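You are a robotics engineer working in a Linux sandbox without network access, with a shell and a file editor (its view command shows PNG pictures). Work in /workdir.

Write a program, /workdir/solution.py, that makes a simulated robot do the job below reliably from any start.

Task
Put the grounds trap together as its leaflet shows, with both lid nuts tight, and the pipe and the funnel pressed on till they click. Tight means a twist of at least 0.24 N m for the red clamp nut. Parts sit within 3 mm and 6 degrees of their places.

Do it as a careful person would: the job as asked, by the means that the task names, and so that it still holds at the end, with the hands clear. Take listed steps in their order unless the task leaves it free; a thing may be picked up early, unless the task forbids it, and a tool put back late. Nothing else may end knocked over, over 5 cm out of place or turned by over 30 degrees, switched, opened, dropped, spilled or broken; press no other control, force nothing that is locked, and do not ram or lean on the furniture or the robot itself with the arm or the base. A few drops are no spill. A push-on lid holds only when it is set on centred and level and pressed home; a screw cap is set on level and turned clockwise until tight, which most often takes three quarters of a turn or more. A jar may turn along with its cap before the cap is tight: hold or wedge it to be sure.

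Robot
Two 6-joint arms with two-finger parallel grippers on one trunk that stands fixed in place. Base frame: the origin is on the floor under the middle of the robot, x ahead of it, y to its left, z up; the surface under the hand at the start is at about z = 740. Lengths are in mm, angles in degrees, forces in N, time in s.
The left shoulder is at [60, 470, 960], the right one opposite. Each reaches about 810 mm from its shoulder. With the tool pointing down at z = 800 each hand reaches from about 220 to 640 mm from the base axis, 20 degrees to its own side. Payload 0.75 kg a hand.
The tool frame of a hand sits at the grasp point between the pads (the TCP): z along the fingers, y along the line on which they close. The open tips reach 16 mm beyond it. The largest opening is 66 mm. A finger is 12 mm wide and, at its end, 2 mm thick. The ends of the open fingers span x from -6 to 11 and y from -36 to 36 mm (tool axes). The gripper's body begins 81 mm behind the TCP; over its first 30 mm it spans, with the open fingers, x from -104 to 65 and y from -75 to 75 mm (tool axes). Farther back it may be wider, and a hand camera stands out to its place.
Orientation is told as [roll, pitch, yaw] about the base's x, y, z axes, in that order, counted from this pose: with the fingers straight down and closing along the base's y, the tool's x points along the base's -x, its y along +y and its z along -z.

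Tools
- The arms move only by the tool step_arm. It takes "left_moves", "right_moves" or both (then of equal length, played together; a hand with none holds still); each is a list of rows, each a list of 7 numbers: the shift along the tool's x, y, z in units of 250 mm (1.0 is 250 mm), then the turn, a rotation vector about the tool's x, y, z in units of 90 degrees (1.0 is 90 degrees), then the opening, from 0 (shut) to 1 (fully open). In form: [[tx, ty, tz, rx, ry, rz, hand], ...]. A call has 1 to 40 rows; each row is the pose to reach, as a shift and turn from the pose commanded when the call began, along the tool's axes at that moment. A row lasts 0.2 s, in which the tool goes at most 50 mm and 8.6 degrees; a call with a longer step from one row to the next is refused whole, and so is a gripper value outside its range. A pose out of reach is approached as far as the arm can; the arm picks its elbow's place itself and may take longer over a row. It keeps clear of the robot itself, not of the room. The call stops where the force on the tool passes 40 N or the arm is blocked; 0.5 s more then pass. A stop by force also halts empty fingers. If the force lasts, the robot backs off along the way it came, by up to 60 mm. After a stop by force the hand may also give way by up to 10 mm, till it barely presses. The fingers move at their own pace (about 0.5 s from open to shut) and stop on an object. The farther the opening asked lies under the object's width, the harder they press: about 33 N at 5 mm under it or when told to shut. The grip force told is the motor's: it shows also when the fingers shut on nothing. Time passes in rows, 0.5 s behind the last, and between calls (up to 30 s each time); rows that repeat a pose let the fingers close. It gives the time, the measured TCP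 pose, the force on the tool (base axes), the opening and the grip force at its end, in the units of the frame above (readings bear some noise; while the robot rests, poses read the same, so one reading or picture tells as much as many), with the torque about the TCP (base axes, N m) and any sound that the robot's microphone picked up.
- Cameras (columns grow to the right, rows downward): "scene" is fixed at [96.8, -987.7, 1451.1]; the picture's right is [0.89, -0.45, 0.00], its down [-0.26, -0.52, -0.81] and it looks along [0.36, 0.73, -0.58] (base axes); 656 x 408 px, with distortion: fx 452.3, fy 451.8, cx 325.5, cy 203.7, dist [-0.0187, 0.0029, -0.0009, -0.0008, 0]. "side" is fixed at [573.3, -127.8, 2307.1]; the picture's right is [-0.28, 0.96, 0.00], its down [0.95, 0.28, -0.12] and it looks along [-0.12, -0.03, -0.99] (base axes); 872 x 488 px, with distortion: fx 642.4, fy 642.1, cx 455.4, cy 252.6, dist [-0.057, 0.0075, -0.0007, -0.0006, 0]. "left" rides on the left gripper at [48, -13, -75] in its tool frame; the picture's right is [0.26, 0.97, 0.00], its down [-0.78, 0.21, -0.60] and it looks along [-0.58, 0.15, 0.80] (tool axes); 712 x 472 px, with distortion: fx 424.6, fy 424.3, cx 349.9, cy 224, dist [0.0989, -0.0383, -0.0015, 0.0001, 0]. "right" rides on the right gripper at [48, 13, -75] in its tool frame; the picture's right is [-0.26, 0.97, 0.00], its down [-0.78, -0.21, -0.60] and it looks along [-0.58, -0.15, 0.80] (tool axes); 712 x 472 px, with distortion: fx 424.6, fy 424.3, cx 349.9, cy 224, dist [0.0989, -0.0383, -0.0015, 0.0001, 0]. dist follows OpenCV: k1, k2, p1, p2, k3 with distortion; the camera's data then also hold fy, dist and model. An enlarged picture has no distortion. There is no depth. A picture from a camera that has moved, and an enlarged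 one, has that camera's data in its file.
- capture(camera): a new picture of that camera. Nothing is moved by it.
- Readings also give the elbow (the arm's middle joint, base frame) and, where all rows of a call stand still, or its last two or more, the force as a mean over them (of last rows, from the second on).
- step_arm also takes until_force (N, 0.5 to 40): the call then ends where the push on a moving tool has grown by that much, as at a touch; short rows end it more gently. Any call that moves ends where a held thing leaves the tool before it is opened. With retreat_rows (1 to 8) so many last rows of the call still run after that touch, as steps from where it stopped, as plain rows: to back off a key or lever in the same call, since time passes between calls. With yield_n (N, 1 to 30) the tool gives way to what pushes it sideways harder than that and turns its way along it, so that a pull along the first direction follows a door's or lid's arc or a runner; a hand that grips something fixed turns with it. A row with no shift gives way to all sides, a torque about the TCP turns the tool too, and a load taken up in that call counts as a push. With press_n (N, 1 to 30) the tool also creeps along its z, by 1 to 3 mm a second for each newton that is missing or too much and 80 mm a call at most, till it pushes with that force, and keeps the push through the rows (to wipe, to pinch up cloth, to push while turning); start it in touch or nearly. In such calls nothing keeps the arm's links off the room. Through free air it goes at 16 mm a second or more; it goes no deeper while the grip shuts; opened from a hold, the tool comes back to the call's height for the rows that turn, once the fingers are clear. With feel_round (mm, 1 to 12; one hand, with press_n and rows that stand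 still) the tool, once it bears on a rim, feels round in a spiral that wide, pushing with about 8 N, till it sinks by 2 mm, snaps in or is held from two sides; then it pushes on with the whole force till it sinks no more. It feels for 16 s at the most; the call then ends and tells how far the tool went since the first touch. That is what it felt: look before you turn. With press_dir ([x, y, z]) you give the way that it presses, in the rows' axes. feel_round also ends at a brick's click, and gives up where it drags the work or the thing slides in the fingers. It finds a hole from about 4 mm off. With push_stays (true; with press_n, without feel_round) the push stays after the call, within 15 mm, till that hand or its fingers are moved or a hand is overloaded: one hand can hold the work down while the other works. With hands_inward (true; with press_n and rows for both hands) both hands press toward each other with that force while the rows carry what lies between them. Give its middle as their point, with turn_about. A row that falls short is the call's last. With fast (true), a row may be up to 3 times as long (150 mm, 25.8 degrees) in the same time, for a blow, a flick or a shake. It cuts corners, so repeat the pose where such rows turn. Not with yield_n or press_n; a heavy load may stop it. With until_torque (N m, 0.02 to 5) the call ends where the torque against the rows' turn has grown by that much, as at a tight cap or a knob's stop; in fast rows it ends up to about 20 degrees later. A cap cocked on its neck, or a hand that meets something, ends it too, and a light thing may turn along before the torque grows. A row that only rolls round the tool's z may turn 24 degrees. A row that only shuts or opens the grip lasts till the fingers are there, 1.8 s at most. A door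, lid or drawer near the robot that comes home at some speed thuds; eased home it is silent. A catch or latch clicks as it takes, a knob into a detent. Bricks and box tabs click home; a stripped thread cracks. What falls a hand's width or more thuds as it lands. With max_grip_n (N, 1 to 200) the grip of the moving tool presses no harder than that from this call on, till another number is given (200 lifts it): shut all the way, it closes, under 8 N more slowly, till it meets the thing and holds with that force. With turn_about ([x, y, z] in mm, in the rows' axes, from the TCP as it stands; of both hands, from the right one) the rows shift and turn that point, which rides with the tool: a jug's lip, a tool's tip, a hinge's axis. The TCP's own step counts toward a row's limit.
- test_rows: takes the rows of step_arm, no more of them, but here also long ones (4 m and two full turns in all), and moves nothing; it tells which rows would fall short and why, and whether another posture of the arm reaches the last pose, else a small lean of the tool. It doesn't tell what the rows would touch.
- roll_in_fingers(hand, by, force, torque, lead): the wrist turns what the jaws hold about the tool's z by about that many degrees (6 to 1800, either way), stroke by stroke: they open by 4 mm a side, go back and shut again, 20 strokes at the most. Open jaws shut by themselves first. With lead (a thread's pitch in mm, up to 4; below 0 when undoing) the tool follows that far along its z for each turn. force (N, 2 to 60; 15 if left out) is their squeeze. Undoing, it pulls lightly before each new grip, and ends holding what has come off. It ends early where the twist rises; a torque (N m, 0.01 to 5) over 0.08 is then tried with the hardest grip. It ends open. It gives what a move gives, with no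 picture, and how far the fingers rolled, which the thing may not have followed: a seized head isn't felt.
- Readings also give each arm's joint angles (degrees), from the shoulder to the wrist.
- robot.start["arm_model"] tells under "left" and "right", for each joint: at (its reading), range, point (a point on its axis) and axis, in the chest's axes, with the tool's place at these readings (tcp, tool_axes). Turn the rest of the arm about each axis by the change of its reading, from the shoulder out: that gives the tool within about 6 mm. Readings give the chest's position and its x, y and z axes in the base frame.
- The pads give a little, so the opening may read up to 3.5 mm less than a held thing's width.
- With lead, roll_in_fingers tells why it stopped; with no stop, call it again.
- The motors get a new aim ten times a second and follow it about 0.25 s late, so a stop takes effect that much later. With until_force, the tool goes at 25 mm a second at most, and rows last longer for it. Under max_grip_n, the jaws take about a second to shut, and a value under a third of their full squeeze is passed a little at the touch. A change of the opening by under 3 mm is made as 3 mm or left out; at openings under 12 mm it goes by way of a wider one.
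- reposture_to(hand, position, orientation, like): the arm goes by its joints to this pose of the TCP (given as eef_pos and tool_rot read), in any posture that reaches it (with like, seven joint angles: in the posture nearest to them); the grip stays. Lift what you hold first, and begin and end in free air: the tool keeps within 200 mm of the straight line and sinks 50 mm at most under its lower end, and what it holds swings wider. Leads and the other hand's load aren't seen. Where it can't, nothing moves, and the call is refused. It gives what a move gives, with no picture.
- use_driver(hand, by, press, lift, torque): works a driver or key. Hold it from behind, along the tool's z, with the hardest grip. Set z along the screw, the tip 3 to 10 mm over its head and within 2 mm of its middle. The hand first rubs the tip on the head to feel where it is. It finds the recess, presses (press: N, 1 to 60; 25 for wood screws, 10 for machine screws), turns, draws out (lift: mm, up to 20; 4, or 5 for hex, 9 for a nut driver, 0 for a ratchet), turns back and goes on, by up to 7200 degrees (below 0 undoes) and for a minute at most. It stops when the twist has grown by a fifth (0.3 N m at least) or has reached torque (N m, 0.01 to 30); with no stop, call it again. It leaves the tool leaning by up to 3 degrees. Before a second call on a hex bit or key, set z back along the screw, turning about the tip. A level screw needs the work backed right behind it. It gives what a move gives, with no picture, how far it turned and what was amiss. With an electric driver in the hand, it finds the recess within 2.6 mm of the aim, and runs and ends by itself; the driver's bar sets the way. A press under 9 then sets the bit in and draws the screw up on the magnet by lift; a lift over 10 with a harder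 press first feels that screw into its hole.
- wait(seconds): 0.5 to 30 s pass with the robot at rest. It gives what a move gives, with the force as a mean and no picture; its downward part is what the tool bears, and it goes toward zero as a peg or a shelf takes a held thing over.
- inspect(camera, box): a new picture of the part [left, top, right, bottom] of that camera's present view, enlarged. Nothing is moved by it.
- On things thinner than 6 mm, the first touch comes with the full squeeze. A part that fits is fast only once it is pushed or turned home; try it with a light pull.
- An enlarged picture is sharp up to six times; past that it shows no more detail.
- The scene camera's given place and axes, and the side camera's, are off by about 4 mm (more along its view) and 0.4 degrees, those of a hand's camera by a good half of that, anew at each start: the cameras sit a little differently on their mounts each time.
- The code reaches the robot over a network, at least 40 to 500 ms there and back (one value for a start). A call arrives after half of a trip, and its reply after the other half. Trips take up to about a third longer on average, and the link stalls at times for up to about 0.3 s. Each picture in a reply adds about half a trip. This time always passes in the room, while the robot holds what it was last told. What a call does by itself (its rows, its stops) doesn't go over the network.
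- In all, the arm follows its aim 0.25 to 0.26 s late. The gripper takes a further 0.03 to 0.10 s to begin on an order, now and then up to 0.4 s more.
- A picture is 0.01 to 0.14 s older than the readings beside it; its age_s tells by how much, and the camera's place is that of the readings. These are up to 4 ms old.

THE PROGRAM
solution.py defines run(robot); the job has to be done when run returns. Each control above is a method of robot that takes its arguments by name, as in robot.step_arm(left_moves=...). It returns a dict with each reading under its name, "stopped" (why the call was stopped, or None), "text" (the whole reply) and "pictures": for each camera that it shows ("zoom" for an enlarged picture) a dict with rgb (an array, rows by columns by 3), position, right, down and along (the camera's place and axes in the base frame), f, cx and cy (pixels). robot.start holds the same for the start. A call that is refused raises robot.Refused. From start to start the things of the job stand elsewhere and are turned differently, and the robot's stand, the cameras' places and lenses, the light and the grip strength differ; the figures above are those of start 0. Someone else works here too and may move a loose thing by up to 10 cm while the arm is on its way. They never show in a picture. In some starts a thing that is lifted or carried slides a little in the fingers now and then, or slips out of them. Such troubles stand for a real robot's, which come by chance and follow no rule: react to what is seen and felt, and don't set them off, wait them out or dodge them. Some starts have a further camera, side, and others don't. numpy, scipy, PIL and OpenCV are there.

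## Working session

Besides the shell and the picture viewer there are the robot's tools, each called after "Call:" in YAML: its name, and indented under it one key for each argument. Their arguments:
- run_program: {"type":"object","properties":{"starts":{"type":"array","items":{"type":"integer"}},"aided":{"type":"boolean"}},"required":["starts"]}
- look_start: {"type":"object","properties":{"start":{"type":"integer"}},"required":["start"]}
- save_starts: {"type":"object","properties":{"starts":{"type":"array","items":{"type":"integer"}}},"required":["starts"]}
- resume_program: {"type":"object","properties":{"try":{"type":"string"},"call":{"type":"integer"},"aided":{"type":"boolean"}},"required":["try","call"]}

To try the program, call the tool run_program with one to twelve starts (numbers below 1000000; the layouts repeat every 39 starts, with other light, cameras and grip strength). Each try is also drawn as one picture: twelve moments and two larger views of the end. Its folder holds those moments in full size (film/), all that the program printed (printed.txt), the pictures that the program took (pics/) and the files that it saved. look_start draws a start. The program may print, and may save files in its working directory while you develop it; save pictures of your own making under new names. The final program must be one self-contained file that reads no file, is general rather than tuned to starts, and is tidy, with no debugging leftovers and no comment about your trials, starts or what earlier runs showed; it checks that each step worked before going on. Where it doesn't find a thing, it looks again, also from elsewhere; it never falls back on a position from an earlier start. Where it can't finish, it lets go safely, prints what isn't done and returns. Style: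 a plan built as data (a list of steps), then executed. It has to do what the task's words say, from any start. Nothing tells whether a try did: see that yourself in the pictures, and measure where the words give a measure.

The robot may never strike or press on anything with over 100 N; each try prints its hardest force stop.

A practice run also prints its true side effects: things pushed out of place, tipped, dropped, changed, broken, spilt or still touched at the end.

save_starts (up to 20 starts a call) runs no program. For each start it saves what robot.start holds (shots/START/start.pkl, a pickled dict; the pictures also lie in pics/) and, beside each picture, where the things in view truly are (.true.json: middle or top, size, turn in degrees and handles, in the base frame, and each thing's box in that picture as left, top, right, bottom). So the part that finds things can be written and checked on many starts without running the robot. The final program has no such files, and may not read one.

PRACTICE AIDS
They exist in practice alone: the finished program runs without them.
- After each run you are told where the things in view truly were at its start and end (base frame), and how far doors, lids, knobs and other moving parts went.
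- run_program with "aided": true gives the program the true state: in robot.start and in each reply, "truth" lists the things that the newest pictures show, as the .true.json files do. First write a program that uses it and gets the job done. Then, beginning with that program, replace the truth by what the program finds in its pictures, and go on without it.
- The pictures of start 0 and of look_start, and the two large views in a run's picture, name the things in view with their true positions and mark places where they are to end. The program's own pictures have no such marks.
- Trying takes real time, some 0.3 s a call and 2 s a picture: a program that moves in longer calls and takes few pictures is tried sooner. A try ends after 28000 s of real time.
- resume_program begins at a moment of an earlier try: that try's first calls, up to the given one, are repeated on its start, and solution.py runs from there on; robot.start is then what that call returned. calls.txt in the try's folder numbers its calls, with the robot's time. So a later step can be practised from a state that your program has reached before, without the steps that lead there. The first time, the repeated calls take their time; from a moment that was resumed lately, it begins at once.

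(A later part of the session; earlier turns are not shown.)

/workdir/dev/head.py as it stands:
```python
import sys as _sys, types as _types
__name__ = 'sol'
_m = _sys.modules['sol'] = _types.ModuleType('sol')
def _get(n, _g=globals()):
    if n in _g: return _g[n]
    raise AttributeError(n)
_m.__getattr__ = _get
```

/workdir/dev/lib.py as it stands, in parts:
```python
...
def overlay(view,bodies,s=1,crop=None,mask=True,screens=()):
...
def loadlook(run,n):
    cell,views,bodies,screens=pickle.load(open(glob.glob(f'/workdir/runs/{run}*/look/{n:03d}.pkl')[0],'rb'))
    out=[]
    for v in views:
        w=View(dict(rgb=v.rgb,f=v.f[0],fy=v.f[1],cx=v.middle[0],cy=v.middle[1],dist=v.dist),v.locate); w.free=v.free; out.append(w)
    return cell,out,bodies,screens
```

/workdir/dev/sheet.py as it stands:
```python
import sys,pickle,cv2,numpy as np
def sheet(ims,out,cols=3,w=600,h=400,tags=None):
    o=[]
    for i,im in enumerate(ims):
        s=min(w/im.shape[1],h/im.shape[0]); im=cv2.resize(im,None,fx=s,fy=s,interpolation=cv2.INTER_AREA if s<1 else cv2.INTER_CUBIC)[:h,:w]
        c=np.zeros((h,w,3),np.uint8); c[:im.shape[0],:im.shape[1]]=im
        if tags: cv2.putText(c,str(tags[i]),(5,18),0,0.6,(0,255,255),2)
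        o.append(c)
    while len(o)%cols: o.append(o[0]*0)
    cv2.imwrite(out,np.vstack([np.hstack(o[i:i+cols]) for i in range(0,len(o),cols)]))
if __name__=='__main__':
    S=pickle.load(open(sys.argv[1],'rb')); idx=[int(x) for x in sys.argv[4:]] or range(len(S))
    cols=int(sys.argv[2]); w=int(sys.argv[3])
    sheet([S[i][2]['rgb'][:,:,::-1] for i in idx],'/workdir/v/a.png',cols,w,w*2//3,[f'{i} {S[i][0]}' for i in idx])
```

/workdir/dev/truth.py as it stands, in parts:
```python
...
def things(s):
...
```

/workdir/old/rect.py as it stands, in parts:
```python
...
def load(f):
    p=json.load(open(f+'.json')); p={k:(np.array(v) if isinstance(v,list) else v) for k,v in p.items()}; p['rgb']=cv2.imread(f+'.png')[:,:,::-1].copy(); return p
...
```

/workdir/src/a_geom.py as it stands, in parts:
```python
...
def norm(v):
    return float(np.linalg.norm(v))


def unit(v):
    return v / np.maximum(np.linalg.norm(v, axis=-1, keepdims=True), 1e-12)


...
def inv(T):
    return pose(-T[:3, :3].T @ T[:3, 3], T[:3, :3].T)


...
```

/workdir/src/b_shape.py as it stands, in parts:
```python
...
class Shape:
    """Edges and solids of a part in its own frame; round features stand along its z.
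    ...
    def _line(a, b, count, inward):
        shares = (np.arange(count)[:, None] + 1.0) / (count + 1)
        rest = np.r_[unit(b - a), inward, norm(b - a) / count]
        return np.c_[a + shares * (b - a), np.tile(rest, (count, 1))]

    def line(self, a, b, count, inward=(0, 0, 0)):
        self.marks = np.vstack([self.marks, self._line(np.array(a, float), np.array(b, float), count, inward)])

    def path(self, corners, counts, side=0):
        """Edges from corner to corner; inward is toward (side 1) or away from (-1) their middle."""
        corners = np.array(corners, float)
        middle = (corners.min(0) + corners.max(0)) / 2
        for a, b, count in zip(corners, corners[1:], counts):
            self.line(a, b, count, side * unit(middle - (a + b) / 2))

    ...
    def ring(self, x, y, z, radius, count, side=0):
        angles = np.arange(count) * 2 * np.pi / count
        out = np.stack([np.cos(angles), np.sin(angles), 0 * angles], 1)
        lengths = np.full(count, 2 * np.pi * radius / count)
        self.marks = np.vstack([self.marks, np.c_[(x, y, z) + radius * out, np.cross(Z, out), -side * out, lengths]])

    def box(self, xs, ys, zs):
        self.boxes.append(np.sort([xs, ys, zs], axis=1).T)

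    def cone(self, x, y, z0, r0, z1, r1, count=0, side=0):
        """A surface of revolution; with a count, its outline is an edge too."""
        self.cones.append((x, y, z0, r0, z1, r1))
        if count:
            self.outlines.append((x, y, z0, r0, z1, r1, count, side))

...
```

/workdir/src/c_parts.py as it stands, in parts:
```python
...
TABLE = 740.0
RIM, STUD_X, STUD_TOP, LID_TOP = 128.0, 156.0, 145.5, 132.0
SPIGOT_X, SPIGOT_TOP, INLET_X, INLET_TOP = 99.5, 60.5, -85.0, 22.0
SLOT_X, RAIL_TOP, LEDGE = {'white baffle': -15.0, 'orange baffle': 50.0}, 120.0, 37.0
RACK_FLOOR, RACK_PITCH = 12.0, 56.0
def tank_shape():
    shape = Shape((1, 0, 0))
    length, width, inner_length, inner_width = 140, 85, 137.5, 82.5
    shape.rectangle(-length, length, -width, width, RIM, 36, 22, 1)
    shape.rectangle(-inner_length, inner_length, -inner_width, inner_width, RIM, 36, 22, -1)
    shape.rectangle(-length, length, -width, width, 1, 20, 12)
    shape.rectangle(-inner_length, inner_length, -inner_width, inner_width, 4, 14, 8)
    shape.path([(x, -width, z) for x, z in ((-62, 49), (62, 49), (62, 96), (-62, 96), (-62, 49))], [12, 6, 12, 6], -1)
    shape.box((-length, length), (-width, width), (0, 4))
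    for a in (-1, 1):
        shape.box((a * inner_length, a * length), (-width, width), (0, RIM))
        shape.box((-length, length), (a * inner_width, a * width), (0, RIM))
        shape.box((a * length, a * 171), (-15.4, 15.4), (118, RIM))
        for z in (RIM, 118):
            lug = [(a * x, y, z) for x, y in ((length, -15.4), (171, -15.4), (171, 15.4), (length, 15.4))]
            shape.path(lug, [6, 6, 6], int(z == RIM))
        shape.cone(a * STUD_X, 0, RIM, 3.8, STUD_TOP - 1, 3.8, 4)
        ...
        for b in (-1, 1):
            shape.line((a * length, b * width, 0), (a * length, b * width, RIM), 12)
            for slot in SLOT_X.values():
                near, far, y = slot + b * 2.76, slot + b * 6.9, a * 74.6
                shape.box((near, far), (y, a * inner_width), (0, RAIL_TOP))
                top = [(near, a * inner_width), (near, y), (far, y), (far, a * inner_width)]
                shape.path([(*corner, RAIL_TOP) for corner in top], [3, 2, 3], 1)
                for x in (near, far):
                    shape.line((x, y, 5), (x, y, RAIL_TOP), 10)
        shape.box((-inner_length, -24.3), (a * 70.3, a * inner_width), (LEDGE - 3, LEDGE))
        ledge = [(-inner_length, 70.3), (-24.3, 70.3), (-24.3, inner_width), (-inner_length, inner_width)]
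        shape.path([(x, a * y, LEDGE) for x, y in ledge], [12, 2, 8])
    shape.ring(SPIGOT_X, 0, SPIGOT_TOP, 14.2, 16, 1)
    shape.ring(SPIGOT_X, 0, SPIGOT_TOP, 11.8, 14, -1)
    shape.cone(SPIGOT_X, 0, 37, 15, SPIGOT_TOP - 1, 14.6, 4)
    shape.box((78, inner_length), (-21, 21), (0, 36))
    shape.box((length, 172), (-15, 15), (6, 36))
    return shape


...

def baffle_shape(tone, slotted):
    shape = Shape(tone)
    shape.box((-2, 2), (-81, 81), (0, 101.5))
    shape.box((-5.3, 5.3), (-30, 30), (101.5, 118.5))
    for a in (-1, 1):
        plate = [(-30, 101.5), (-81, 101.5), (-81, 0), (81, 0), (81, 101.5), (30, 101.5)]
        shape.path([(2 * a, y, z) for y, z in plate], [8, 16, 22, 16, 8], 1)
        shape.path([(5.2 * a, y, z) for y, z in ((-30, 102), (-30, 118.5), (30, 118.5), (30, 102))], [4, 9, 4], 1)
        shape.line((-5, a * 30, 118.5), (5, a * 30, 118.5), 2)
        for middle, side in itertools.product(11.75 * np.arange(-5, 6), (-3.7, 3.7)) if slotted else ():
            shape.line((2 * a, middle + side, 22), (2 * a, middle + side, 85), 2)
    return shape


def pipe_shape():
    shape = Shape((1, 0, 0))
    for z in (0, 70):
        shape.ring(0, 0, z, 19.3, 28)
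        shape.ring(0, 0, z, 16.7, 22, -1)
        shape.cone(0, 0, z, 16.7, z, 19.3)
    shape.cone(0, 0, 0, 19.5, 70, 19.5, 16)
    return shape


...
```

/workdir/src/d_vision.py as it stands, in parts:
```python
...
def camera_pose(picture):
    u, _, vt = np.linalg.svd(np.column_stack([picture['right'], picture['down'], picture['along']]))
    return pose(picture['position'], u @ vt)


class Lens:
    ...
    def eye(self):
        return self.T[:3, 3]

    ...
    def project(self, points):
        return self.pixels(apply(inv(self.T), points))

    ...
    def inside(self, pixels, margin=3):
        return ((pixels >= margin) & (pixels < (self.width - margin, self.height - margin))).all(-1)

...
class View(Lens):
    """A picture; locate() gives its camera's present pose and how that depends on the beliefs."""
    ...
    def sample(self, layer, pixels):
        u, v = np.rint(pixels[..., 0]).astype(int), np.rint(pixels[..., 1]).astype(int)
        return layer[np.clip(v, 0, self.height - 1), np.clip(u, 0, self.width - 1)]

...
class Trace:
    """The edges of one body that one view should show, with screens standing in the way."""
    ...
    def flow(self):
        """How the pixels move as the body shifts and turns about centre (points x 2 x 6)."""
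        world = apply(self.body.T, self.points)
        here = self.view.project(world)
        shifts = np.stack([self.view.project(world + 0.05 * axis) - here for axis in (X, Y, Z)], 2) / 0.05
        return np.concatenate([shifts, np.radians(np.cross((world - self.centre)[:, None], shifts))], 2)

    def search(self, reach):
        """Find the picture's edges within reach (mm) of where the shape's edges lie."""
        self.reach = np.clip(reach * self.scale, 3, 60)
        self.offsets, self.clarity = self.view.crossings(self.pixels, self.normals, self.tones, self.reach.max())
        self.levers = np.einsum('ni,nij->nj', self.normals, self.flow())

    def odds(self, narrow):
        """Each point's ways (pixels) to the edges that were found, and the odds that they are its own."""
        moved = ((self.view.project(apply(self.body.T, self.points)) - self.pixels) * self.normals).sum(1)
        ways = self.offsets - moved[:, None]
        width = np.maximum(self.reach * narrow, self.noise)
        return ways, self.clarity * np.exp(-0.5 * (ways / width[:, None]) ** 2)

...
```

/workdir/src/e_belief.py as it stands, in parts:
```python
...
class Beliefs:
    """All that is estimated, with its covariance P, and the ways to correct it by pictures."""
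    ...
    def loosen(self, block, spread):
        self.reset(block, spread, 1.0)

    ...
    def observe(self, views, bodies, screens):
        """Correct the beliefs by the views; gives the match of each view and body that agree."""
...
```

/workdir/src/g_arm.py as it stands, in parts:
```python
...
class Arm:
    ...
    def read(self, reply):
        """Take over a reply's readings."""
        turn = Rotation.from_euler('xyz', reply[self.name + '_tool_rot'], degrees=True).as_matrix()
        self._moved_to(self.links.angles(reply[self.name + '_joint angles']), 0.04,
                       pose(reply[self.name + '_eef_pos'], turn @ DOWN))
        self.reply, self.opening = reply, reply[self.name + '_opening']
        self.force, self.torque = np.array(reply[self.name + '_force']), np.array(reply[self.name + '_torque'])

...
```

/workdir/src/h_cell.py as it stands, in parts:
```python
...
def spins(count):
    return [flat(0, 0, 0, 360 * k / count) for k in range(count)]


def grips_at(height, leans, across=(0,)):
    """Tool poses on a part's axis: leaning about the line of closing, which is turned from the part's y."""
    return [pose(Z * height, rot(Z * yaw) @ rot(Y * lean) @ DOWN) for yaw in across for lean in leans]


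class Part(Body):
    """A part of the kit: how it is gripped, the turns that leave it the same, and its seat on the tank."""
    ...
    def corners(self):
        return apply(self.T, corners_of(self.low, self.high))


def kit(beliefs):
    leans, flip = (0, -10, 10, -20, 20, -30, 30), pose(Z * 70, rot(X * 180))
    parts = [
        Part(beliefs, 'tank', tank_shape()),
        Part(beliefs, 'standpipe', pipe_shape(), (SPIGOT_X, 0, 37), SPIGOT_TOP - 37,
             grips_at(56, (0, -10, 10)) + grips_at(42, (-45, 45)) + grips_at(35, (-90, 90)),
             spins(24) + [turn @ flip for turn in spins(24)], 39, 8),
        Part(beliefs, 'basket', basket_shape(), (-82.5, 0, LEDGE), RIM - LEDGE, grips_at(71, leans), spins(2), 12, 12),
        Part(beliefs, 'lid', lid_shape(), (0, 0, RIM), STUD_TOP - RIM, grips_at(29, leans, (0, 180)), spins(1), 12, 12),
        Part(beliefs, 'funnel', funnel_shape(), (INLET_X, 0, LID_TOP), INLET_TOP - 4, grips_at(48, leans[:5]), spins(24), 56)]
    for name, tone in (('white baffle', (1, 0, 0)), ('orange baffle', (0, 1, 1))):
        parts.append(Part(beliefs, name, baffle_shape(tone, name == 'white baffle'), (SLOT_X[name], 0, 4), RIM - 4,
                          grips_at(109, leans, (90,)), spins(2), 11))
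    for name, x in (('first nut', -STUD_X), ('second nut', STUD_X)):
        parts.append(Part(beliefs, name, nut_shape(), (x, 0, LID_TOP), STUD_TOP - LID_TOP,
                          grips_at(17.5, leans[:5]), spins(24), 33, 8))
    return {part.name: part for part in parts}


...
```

View /workdir/v/a.png

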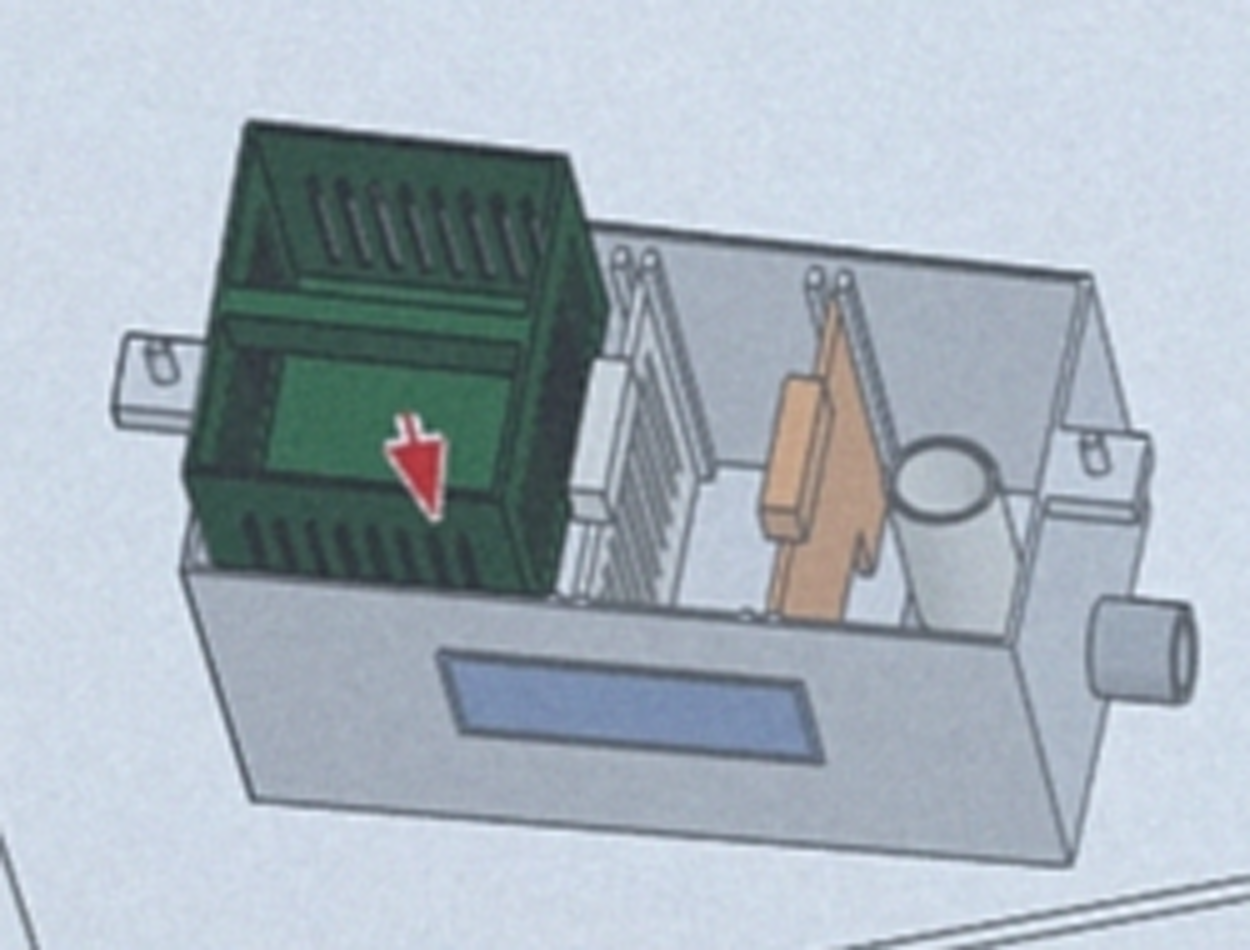

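```bash
cd /workdir && python3 - <<'E'
import numpy as np
from scipy.optimize import least_squares
P=np.array([(140,85,128,1091,274),(-140,-85,128,183,570),(140,-85,128,1013,646),(-140,-85,0,252,801),(140,-85,0,1072,864),(-156,0,128,165,376),(-156,0,145.5,157,349),(156,0,128,1099,467),(156,0,145.5,1091,441),(99.5,0,114,944,479),
(-19.8,78.5,120,620,257),(-10.2,78.5,120,650,259),(45.2,78.5,120,814,275),(54.8,78.5,120,844,278),(-171,15.4,128,126,332),(-171,-15.4,128,113,405),(171,15.4,128,1149,435),(171,-15.4,128,1135,505)],float)
B=np.array([(-52,77,0,247,121),(52,77,0,568,153),(-52,-77,0,184,469),(52,-77,0,502,494)],float)
def pr(m,X):
    M=np.r_[m[:11],1].reshape(3,4); h=np.c_[X,np.ones(len(X))]@M.T; return h[:,:2]/h[:,2:]
m0=np.array([3,.5,-.4,700,.3,-2.4,-1.8,700,0,0,0,-82,170])
r=least_squares(lambda m:np.r_[(pr(m,P[:,:3])-P[:,3:]).ravel(),(pr(m,B[:,:3]+(m[11],0,m[12]))-B[:,3:]).ravel()],m0,x_scale=[1,1,1,100]*2+[1e-4]*3+[10,10]); print(r.fun.round(1),r.x[11:], np.sqrt(np.diag(np.linalg.inv(r.jac.T@r.jac)))[11:]*1.7)
E
```

```text
[ 1.3  2.7 -0.8  1.4  0.8 -0.4 -0.8 -1.8  1.   0.8  1.3  0.2 -0.3 -4.8
 -0.2  0.  -0.4 -4.7 -2.  -3.2  0.5 -1.1 -0.6 -0.1  1.   1.2 -0.5  1.1
 -0.3  4.7  0.5  1.5 -0.   2.9 -0.4 -0.6 -0.1 -2.7 -0.7  0.1  1.  -1.
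 -0.2  3.7] [-79.48894661 176.78548945] [0.46636165 0.75495519]
```

```bash
cd /workdir && python3 - <<'E'
import re
p='/workdir/src/c_parts.py'; s=open(p).read()
s=s.replace("""SPIGOT_X, SPIGOT_TOP, INLET_X, INLET_TOP = 99.5, 60.5, -85.0, 22.0
SLOT_X, RAIL_TOP, LEDGE = {'white baffle': -15.0, 'orange baffle': 50.0}, 120.0, 37.0""",
"""SPIGOT_X, SPIGOT_FOOT, SPIGOT_TOP, INLET_X, INLET_TOP = 99.5, 44.0, 61.0, -85.0, 22.0
SLOT_X, RAIL_TOP, FLOOR = {'white baffle': -15.0, 'orange baffle': 50.0}, 120.0, 6.5
BASKET_X, LEDGE = -79.5, 40.0""")
s=s.replace("inner_width, inner_width, 4, 14, 8)","inner_width, inner_width, FLOOR, 14, 8)").replace("(-width, width), (0, 4))","(-width, width), (0, FLOOR))")
s=s.replace("shape.line((x, y, 5), (x, y, RAIL_TOP), 10)","shape.line((x, y, FLOOR), (x, y, RAIL_TOP), 10)")
s=s.replace("shape.cone(SPIGOT_X, 0, 37, 15,","shape.cone(SPIGOT_X, 0, SPIGOT_FOOT, 15,").replace("(-21, 21), (0, 36))","(-21, 21), (0, SPIGOT_FOOT))")
a=s.index('def baffle_shape'); b=s.index('def pipe_shape')
s=s[:a]+'''def baffle_shape(slotted):
    shape = Shape((0, 0, 0) if slotted else (0, 1, 1))
    shape.box((-2, 2), (-81, 81), (0, 102))
    shape.box((-6.5, 6.5), (-30, 30), (102, 119))
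    for a in (-1, 1):
        plate = [(-30, 102), (-81, 102), (-81, 0), (81, 0), (81, 102), (30, 102)]
        shape.path([(2 * a, y, z) for y, z in plate], [8, 16, 22 * slotted, 16, 8], 1)
        shape.path([(6.2 * a, y, z) for y, z in ((-30, 102), (-30, 118.7), (30, 118.7), (30, 102))], [4, 9, 4], 1)
        shape.line((-6, a * 30, 118.7), (6, a * 30, 118.7), 2)
        for middle, side in itertools.product(11.75 * np.arange(-5, 6), (-2, 2)) if slotted else ():
            shape.line((2 * a, middle + side, 22), (2 * a, middle + side, 85), 2)
    return shape


'''+s[b:]
s=s.replace("        for a, b, count in zip(corners","        for a, b, count in zip(corners")
open(p,'w').write(s)
p='/workdir/src/b_shape.py'; s=open(p).read()
s=s.replace("norm(b - a) / count]","norm(b - a) / max(count, 1)]"); open(p,'w').write(s)
p='/workdir/src/h_cell.py'; s=open(p).read()
s=s.replace("(SPIGOT_X, 0, 37), SPIGOT_TOP - 37,","(SPIGOT_X, 0, SPIGOT_FOOT), SPIGOT_TOP - SPIGOT_FOOT,").replace("(-82.5, 0, LEDGE)","(BASKET_X, 0, LEDGE)")
s=s.replace("""    for name, tone in (('white baffle', (1, 0, 0)), ('orange baffle', (0, 1, 1))):
        parts.append(Part(beliefs, name, baffle_shape(tone, name == 'white baffle'), (SLOT_X[name], 0, 4), RIM - 4,
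                          grips_at(109, leans, (90,)), spins(2), 11))""","""    for name, x in SLOT_X.items():
        parts.append(Part(beliefs, name, baffle_shape(name == 'white baffle'), (x, 0, FLOOR), RIM - FLOOR,
                          grips_at(109, leans, (90,)), spins(2), 13))""")
open(p,'w').write(s)
E
cat > dev/resid.py <<'E'
# resid.py PART run:n ... : per-edge residuals of a shape over saved looks
exec(open('/workdir/dev/lib.py').read())
name=sys.argv[1]; groups=[]
_l,_r=Shape.line,Shape.ring
def L(s,a,b,c,inward=(0,0,0)): n=len(s.marks); _l(s,a,b,c,inward); s.__dict__.setdefault('g',[]).append(('line',np.array(a,float),np.array(b,float),n,len(s.marks)))
def R(s,x,y,z,r,c,side=0): n=len(s.marks); _r(s,x,y,z,r,c,side); s.__dict__.setdefault('g',[]).append(('ring',np.array([x,y,z]),r,n,len(s.marks)))
Shape.line,Shape.ring=L,R
fresh=kit(Beliefs()); shape=fresh[name].shape; data=[]; ims=[]; tags=[]
for spec in sys.argv[2:]:
    run,ns=spec.split(':')
    for n in (map(int,ns.split(',')) if ns else sorted(int(f[-7:-4]) for f in glob.glob(f'/workdir/runs/{run}*/look/*.pkl'))):
        cell,views,bodies,screens=loadlook(run,n); p=cell.parts[name]
        if p not in bodies: continue
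        for k,q in cell.parts.items(): q.shape=fresh[k].shape
        cell.beliefs.loosen(p,[.5]*6)
        m=cell.beliefs.observe(views,bodies,screens)
        for v in views:
            if (v,p) not in m: continue
            t=Trace(v,p,screens); t.search(2.5); ways,odds=t.odds(0.6); k=odds.argmax(1); i=np.arange(len(k))
            mv=np.einsum('ni,nij->nj',t.normals,t.flow()[:,:,:3])@p.T[:3,:3]; sc=np.linalg.norm(mv,axis=1)
            d=np.linalg.norm(t.points[:,None]-shape.marks[None,:,:3],axis=2)
            for j in i:
                if d[j].min()<1e-6: data.append((d[j].argmin(),*(mv[j]/sc[j]),ways[j,k[j]]/sc[j],odds[j,k[j]],sc[j]))
            px=np.clip(v.project(p.corners()),0,(v.width,v.height)); ims.append(overlay(v,[p],2,(*px.min(0).astype(int),*px.max(0).astype(int)),screens=screens)); tags.append('%s/%d %.2f'%(run,n,m[v,p]))
D=np.array(data); print(len(ims),'views',tags)
for kind,a,b,i,j in shape.g:
    s=D[(D[:,0]>=i)&(D[:,0]<j)]
    if len(s)<12: continue
    hit=s[:,5]>0.3; h=s[hit]
    if kind=='ring':
        out=unit(shape.marks[h[:,0].astype(int),:3]-a); A=np.c_[(h[:,1:4]*out).sum(1),h[:,3]]
    else: A=h[:,1:4]
    w=np.minimum(h[:,6],3)/3
    x=np.linalg.solve((A.T*w)@A+1.0*np.eye(A.shape[1]),(A.T*w)@h[:,4]) if len(h) else np.zeros(2)
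    if hit.mean()<0.4 or np.abs(x).max()>0.45: print(kind,a,b,'n',len(s),'hit %.2f'%hit.mean(),'move',x)
if ims: sheet(ims[:6],'/workdir/v/a.png',3,530,400,tags)
E
python3 dev/resid.py tank 018:9,12,15,19,22,25,74,103 021:73,98 | cut -c1-200
```

```text
12 views ['018/9 0.70', '018/12 0.56', '018/15 0.69', '018/19 0.63', '018/22 0.62', '018/25 0.69', '018/74 0.47', '018/74 0.59', '018/103 0.57', '021/73 0.50', '021/73 0.57', '021/98 0.57']
line [140.  85. 128.] [-140.   85.  128.] n 187 hit 0.83 move [-0.   -0.38 -0.48]
line [-137.5  -82.5  128. ] [137.5 -82.5 128. ] n 171 hit 0.96 move [-0.   -0.63 -0.53]
line [-137.5   82.5  128. ] [-137.5  -82.5  128. ] n 64 hit 1.00 move [-0.61 -0.   -0.59]
line [-137.5   82.5    6.5] [-137.5  -82.5    6.5] n 31 hit 1.00 move [ 0.61 -0.   -0.25]
ring [-156.     0.   145.5] 3.1 n 21 hit 0.67 move [-0.29 -0.58]
line [ 56.9 -74.6   6.5] [ 56.9 -74.6 120. ] n 65 hit 1.00 move [ 0.15 -0.72  0.  ]
line [-137.5  -70.3   40. ] [-24.3 -70.3  40. ] n 58 hit 1.00 move [-0.    0.26 -1.53]
line [-24.3 -82.5  40. ] [-137.5  -82.5   40. ] n 35 hit 1.00 move [-0.    0.69 -0.59]
line [-21.9  74.6   6.5] [-21.9  74.6 120. ] n 32 hit 0.84 move [0.08 0.48 0.  ]
line [-137.5   70.3   40. ] [-24.3  70.3  40. ] n 33 hit 1.00 move [ 0.   -0.64 -0.55]
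line [-24.3  82.5  40. ] [-137.5   82.5   40. ] n 19 hit 1.00 move [-0.   -0.69 -0.04]
ring [99.5  0.  61. ] 11.8 n 111 hit 0.96 move [ 0.01 -0.53]
```

```bash
cd /workdir && python3 dev/resid.py basket 020: | cut -c1-200; python3 dev/resid.py lid 022: | cut -c1-200;  python3 dev/resid.py standpipe 021: 018: | cut -c1-200; python3 dev/resid.py "orange baffle" 018: | cut -c1-200; cp v/a.png v/b.png; python3 dev/resid.py "white baffle" 018: 017: | cut -c1-200; python3 -c "
import cv2,numpy as np
cv2.imwrite('v/a.png',np.vstack([cv2.imread('v/a.png')[:800],cv2.imread('v/b.png')[:400]]))"
```

```text
6 views ['020/189 0.86', '020/200 0.81', '020/200 0.88', '020/210 0.86', '020/210 0.94', '020/220 0.85']
2 views ['022/223 0.81', '022/241 0.72']
line [-35.5  -5.9  35.6] [35.5 -5.9 35.6] n 23 hit 1.00 move [-0.    0.52  0.99]
16 views ['021/30 0.92', '021/46 0.65', '021/61 0.60', '021/73 0.71', '021/73 0.73', '021/77 0.68', '021/77 0.73', '021/98 0.61', '018/30 0.91', '018/48 0.72', '018/63 0.62', '018/74 0.73', '018/74 0.
ring [ 0  0 70] 16.7 n 257 hit 1.00 move [-0.48 -0.51]
4 views ['018/139 0.84', '018/150 0.86', '018/155 0.81', '018/168 0.89']
line [ -6.2 -30.  102. ] [ -6.2 -30.  118.7] n 12 hit 1.00 move [0.79 0.26 0.  ]
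11 views ['018/106 0.80', '018/117 0.78', '018/117 0.70', '018/125 0.80', '018/125 0.69', '018/135 0.91', '017/89 0.71', '017/101 0.63', '017/101 0.63', '017/109 0.76', '017/109 0.62']
```

View /workdir/v/a.png

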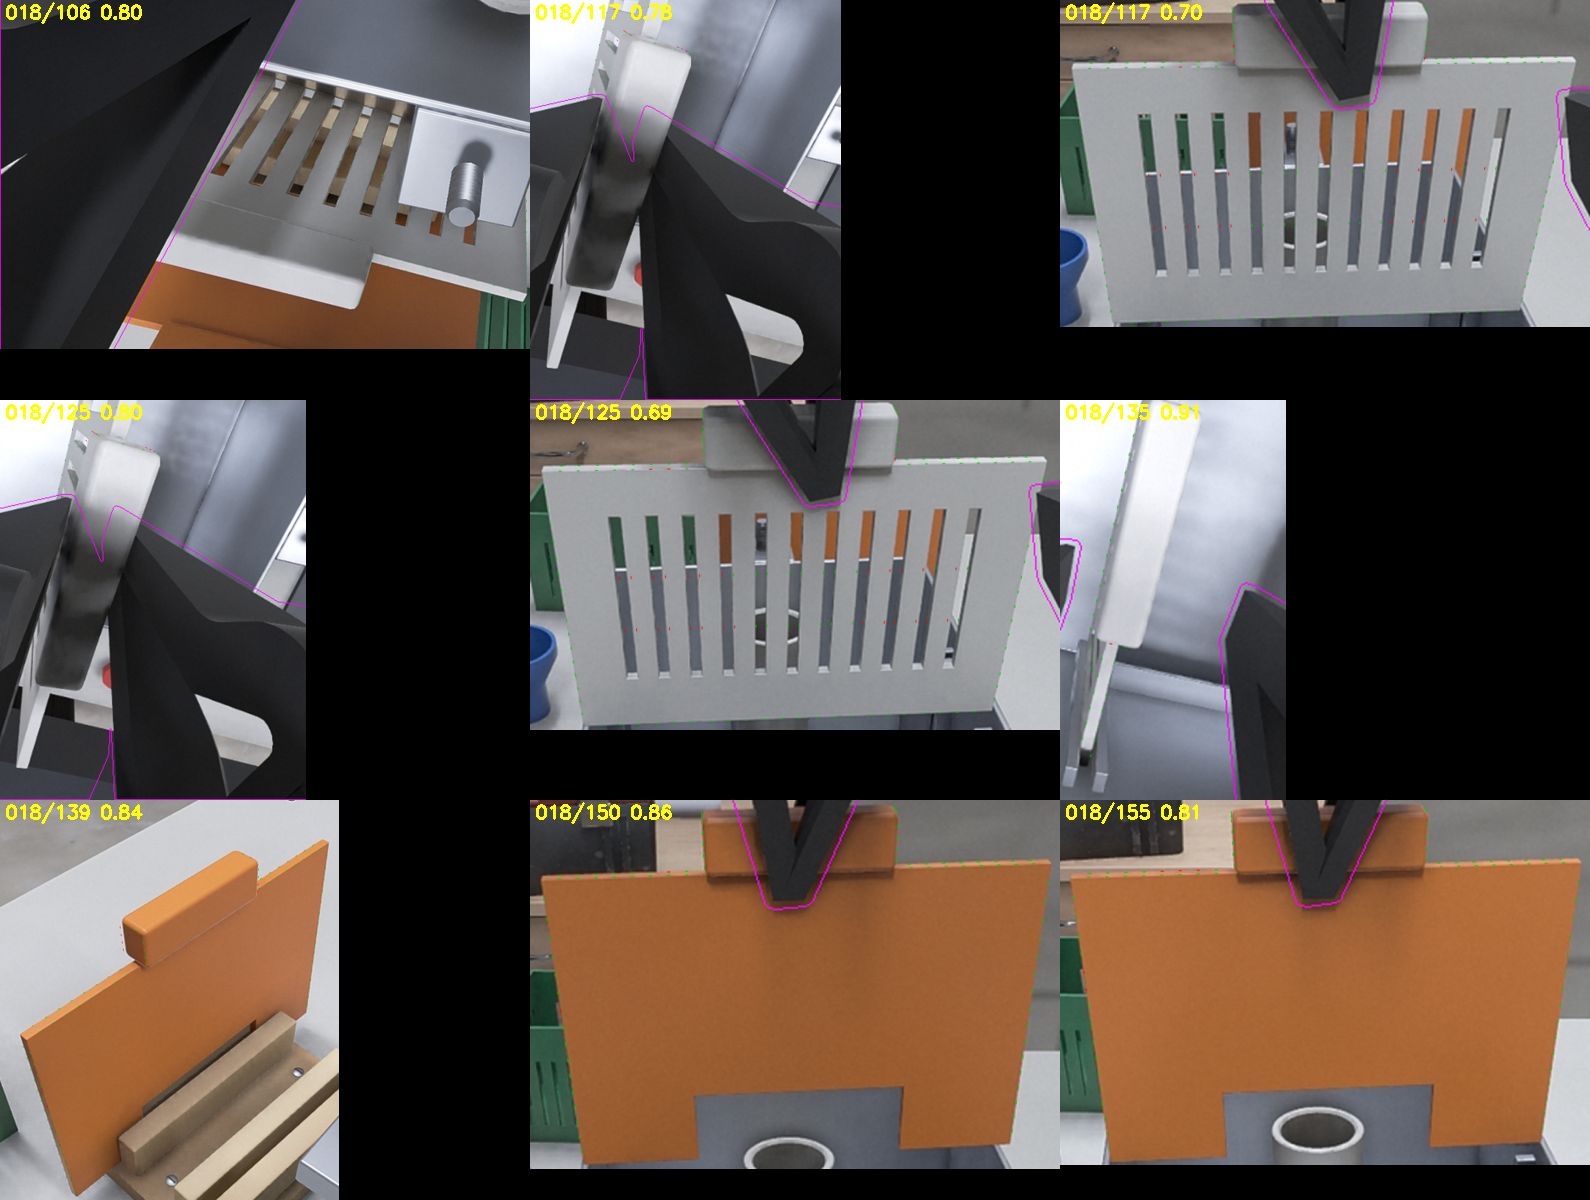

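```bash
cd /workdir && python3 - <<'E'
p='/workdir/src/c_parts.py'; s=open(p).read()
a=s.index('def baffle_shape'); b=s.index('def pipe_shape')
s=s[:a]+'''def baffle_shape(slotted):
    shape = Shape((0, 0, 0) if slotted else (0, 1, 1))
    shape.box((-2, 2), (-81, 81), (0, 102))
    shape.box((-6, 6), (-30, 30), (102, 119))
    for a in (-1, 1):
        def on_face(x, *corners):
            return [(a * x, y, z) for y, z in corners]
        shape.path(on_face(2, (-30, 102), (-81, 102), (-81, 0), (81, 0), (81, 102), (30, 102)), [8, 16, 22 * slotted, 16, 8], 1)
        shape.path(on_face(5.7, (-30, 102), (-30, 118.7), (30, 118.7), (30, 102)), [4, 9, 4], 1)
        shape.line((-5.5, a * 30, 118.7), (5.5, a * 30, 118.7), 2)
        if slotted:
            for middle, side in itertools.product(range(-60, 61, 12), (-2, 2)):
                shape.path(on_face(2, (middle + side, 22), (middle + side, 85)), [2])
        else:
            shape.path(on_face(2, (-81, 0), (-38.5, 0), (-38.5, 25), (38.5, 25), (38.5, 0), (81, 0)), [6, 4, 10, 4, 6])
    return shape


'''+s[b:]
s=s.replace("length, width, inner_length, inner_width = 140, 85, 137.5, 82.5","length, width, inner_length, inner_width = 140, 85, 137.6, 82.7").replace("BASKET_X, LEDGE = -79.5, 40.0","BASKET_X, LEDGE = -79.5, 39.5")
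s=s.replace("shape.ring(0, 0, z, 16.7, 22, -1)\n        shape.cone(0, 0, z, 16.7, z, 19.3)","shape.ring(0, 0, z, 16.4, 22, -1)\n        shape.cone(0, 0, z, 16.4, z, 19.3)")
open(p,'w').write(s)
p='/workdir/src/b_shape.py'; s=open(p).read()
s=s.replace("self.line(a, b, count, side * unit(middle - (a + b) / 2))","self.line(a, b, count, side * unit(middle - (a + b) / 2))"); open(p,'w').write(s)
E
sed -i 's/spins(2), 13))/spins(2), 12))/' src/h_cell.py
python3 dev/resid.py "orange baffle" 018: | cut -c1-200; python3 dev/resid.py "white baffle" 018: 017: | cut -c1-200
python3 - <<'E'
exec(open('/workdir/dev/lib.py').read())
import collections
S=collections.defaultdict(list); sides=0
for s in range(39):
    st=pickle.load(open(f'/workdir/shots/{s}/start.pkl','rb')); th=things(s); sides+='side' in st['pictures']
    for c in ('scene','side'):
        if c not in st['pictures']: continue
        p=st['pictures'][c]; T=camera_pose(p); v=View(p,lambda:(T,None))
        g=np.array([(x,y,TABLE) for x in range(220,620,20) for y in range(-400,400,20)],float); px=v.project(g); t=v.sample(v.tones,px[v.inside(px)])
        t=t[t[:,0]>=np.percentile(t[:,0],65)]; ref=np.median(t,0); S['table'].append(ref)
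        tj=json.load(open(f'/workdir/shots/{s}/pics/000_{c}.true.json'))
        for x in tj['things']:
            l,tp,r,b=x['box']; d=(v.tones[max(tp,0):b,max(l,0):r]-ref).reshape(-1,3)
            if len(d)<20: continue
            n=x['name']
            if n in('trap lid','grounds trap tank','white standpipe'): S[n].append(v.sample(v.tones,v.project(np.array(x['centre'])+(0,0,0)))-ref); continue
            k=np.argsort(-np.hypot(d[:,1],d[:,2]))[:len(d)//3]; S[n].append(np.median(d[k],0))
print('side in',sides)
for k,v in S.items():
    if len(v)>8: print(k,len(v),*np.percentile(v,[10,50,90],axis=0).T)
E
```

```text
6 views ['018/139 0.73', '018/150 0.88', '018/150 0.75', '018/155 0.80', '018/155 0.67', '018/168 0.88']
line [  2.  -38.5  25. ] [ 2.  38.5 25. ] n 42 hit 1.00 move [ 0.08 -0.    0.93]
line [ 2.  38.5  0. ] [ 2. 81.  0.] n 18 hit 1.00 move [ 0.69 -0.    0.07]
11 views ['018/106 0.91', '018/117 0.81', '018/117 0.88', '018/125 0.83', '018/125 0.88', '018/135 0.90', '017/89 0.65', '017/101 0.69', '017/101 0.86', '017/109 0.77', '017/109 0.83']
line [ 2. 81.  0.] [  2.  81. 102.] n 16 hit 0.19 move [-0.71 -0.09 -0.  ]Traceback (most recent call last):
  File "<stdin>", line 13, in <module>
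KeyError: 'box'
```

```bash
cd /workdir && sed -i 's/(-38.5, 25), (38.5, 25)/(-38.5, 26), (38.5, 26)/' src/c_parts.py && python3 - <<'E'
exec(open('/workdir/dev/lib.py').read())
import collections
S=collections.defaultdict(list); sides=0; ims=[]
for s in range(39):
    st=pickle.load(open(f'/workdir/shots/{s}/start.pkl','rb')); th=things(s); sides+='side' in st['pictures']
    for c in ('scene','side'):
        if c not in st['pictures']: continue
        p=st['pictures'][c]; T=camera_pose(p); v=View(p,lambda:(T,None))
        if c=='scene' and s%4==1 or c=='side' and len(ims)<2: ims.append(p['rgb'][:,:,::-1])
        g=np.array([(x,y,TABLE) for x in range(220,620,20) for y in range(-400,400,20)],float); px=v.project(g); t=v.sample(v.tones,px[v.inside(px)])
        t=t[t[:,0]>=np.percentile(t[:,0],65)]; ref=np.median(t,0); S['table'].append(ref)
        tj=json.load(open(f'/workdir/shots/{s}/pics/000_{c}.true.json'))
        for x in tj['things']:
            if 'box' not in x: continue
            l,tp,r,b=x['box']; d=(v.tones[max(tp,0):b,max(l,0):r]-ref).reshape(-1,3)
            if len(d)<20: continue
            n=x['name']
            if n in('trap lid','grounds trap tank','white standpipe'): S[n].append(v.sample(v.tones,v.project(np.array(x['centre'])+(0,0,0)))-ref); continue
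            k=np.argsort(-np.hypot(d[:,1],d[:,2]))[:len(d)//3]; S[n].append(np.median(d[k],0))
print('side in',sides)
for k,v in S.items():
    if len(v)>8: print(k,len(v),*np.percentile(v,[10,50,90],axis=0).T)
sheet(ims[:12],'/workdir/v/a.png',4,400,250)
E
```

```text
side in 39
table 78 [5.34 5.44 5.53] [-0.02 -0.    0.01] [-0.03 -0.01  0.02]
grounds trap tank 78 [-0.66 -0.09  0.09] [-0.02 -0.01 -0.  ] [-0.05 -0.03 -0.01]
white baffle 78 [-0.7  -0.6  -0.32] [0.02 0.06 0.17] [0.05 0.13 0.32]
orange baffle 77 [-0.75 -0.61 -0.49] [0.13 0.19 0.21] [0.23 0.35 0.4 ]
strainer basket 78 [-1.02 -0.77 -0.59] [-0.2  -0.16  0.11] [-0.01  0.01  0.26]
trap lid 78 [-1.13 -0.71 -0.51] [-0.02 -0.01 -0.  ] [-0.04 -0.03 -0.02]
white standpipe 78 [-0.27  0.02  0.08] [-0.  0.  0.] [-0.    0.    0.01]
red clamp nut 152 [-0.59 -0.43 -0.32] [0.19 0.26 0.32] [0.11 0.16 0.21]
blue inlet funnel 78 [-1.22 -1.11 -0.98] [-0.21 -0.17 -0.09] [-0.4  -0.35 -0.26]
trap leaflet 24 [-0.81 -0.42 -0.22] [-0.    0.01  0.01] [-0.01  0.01  0.04]
```

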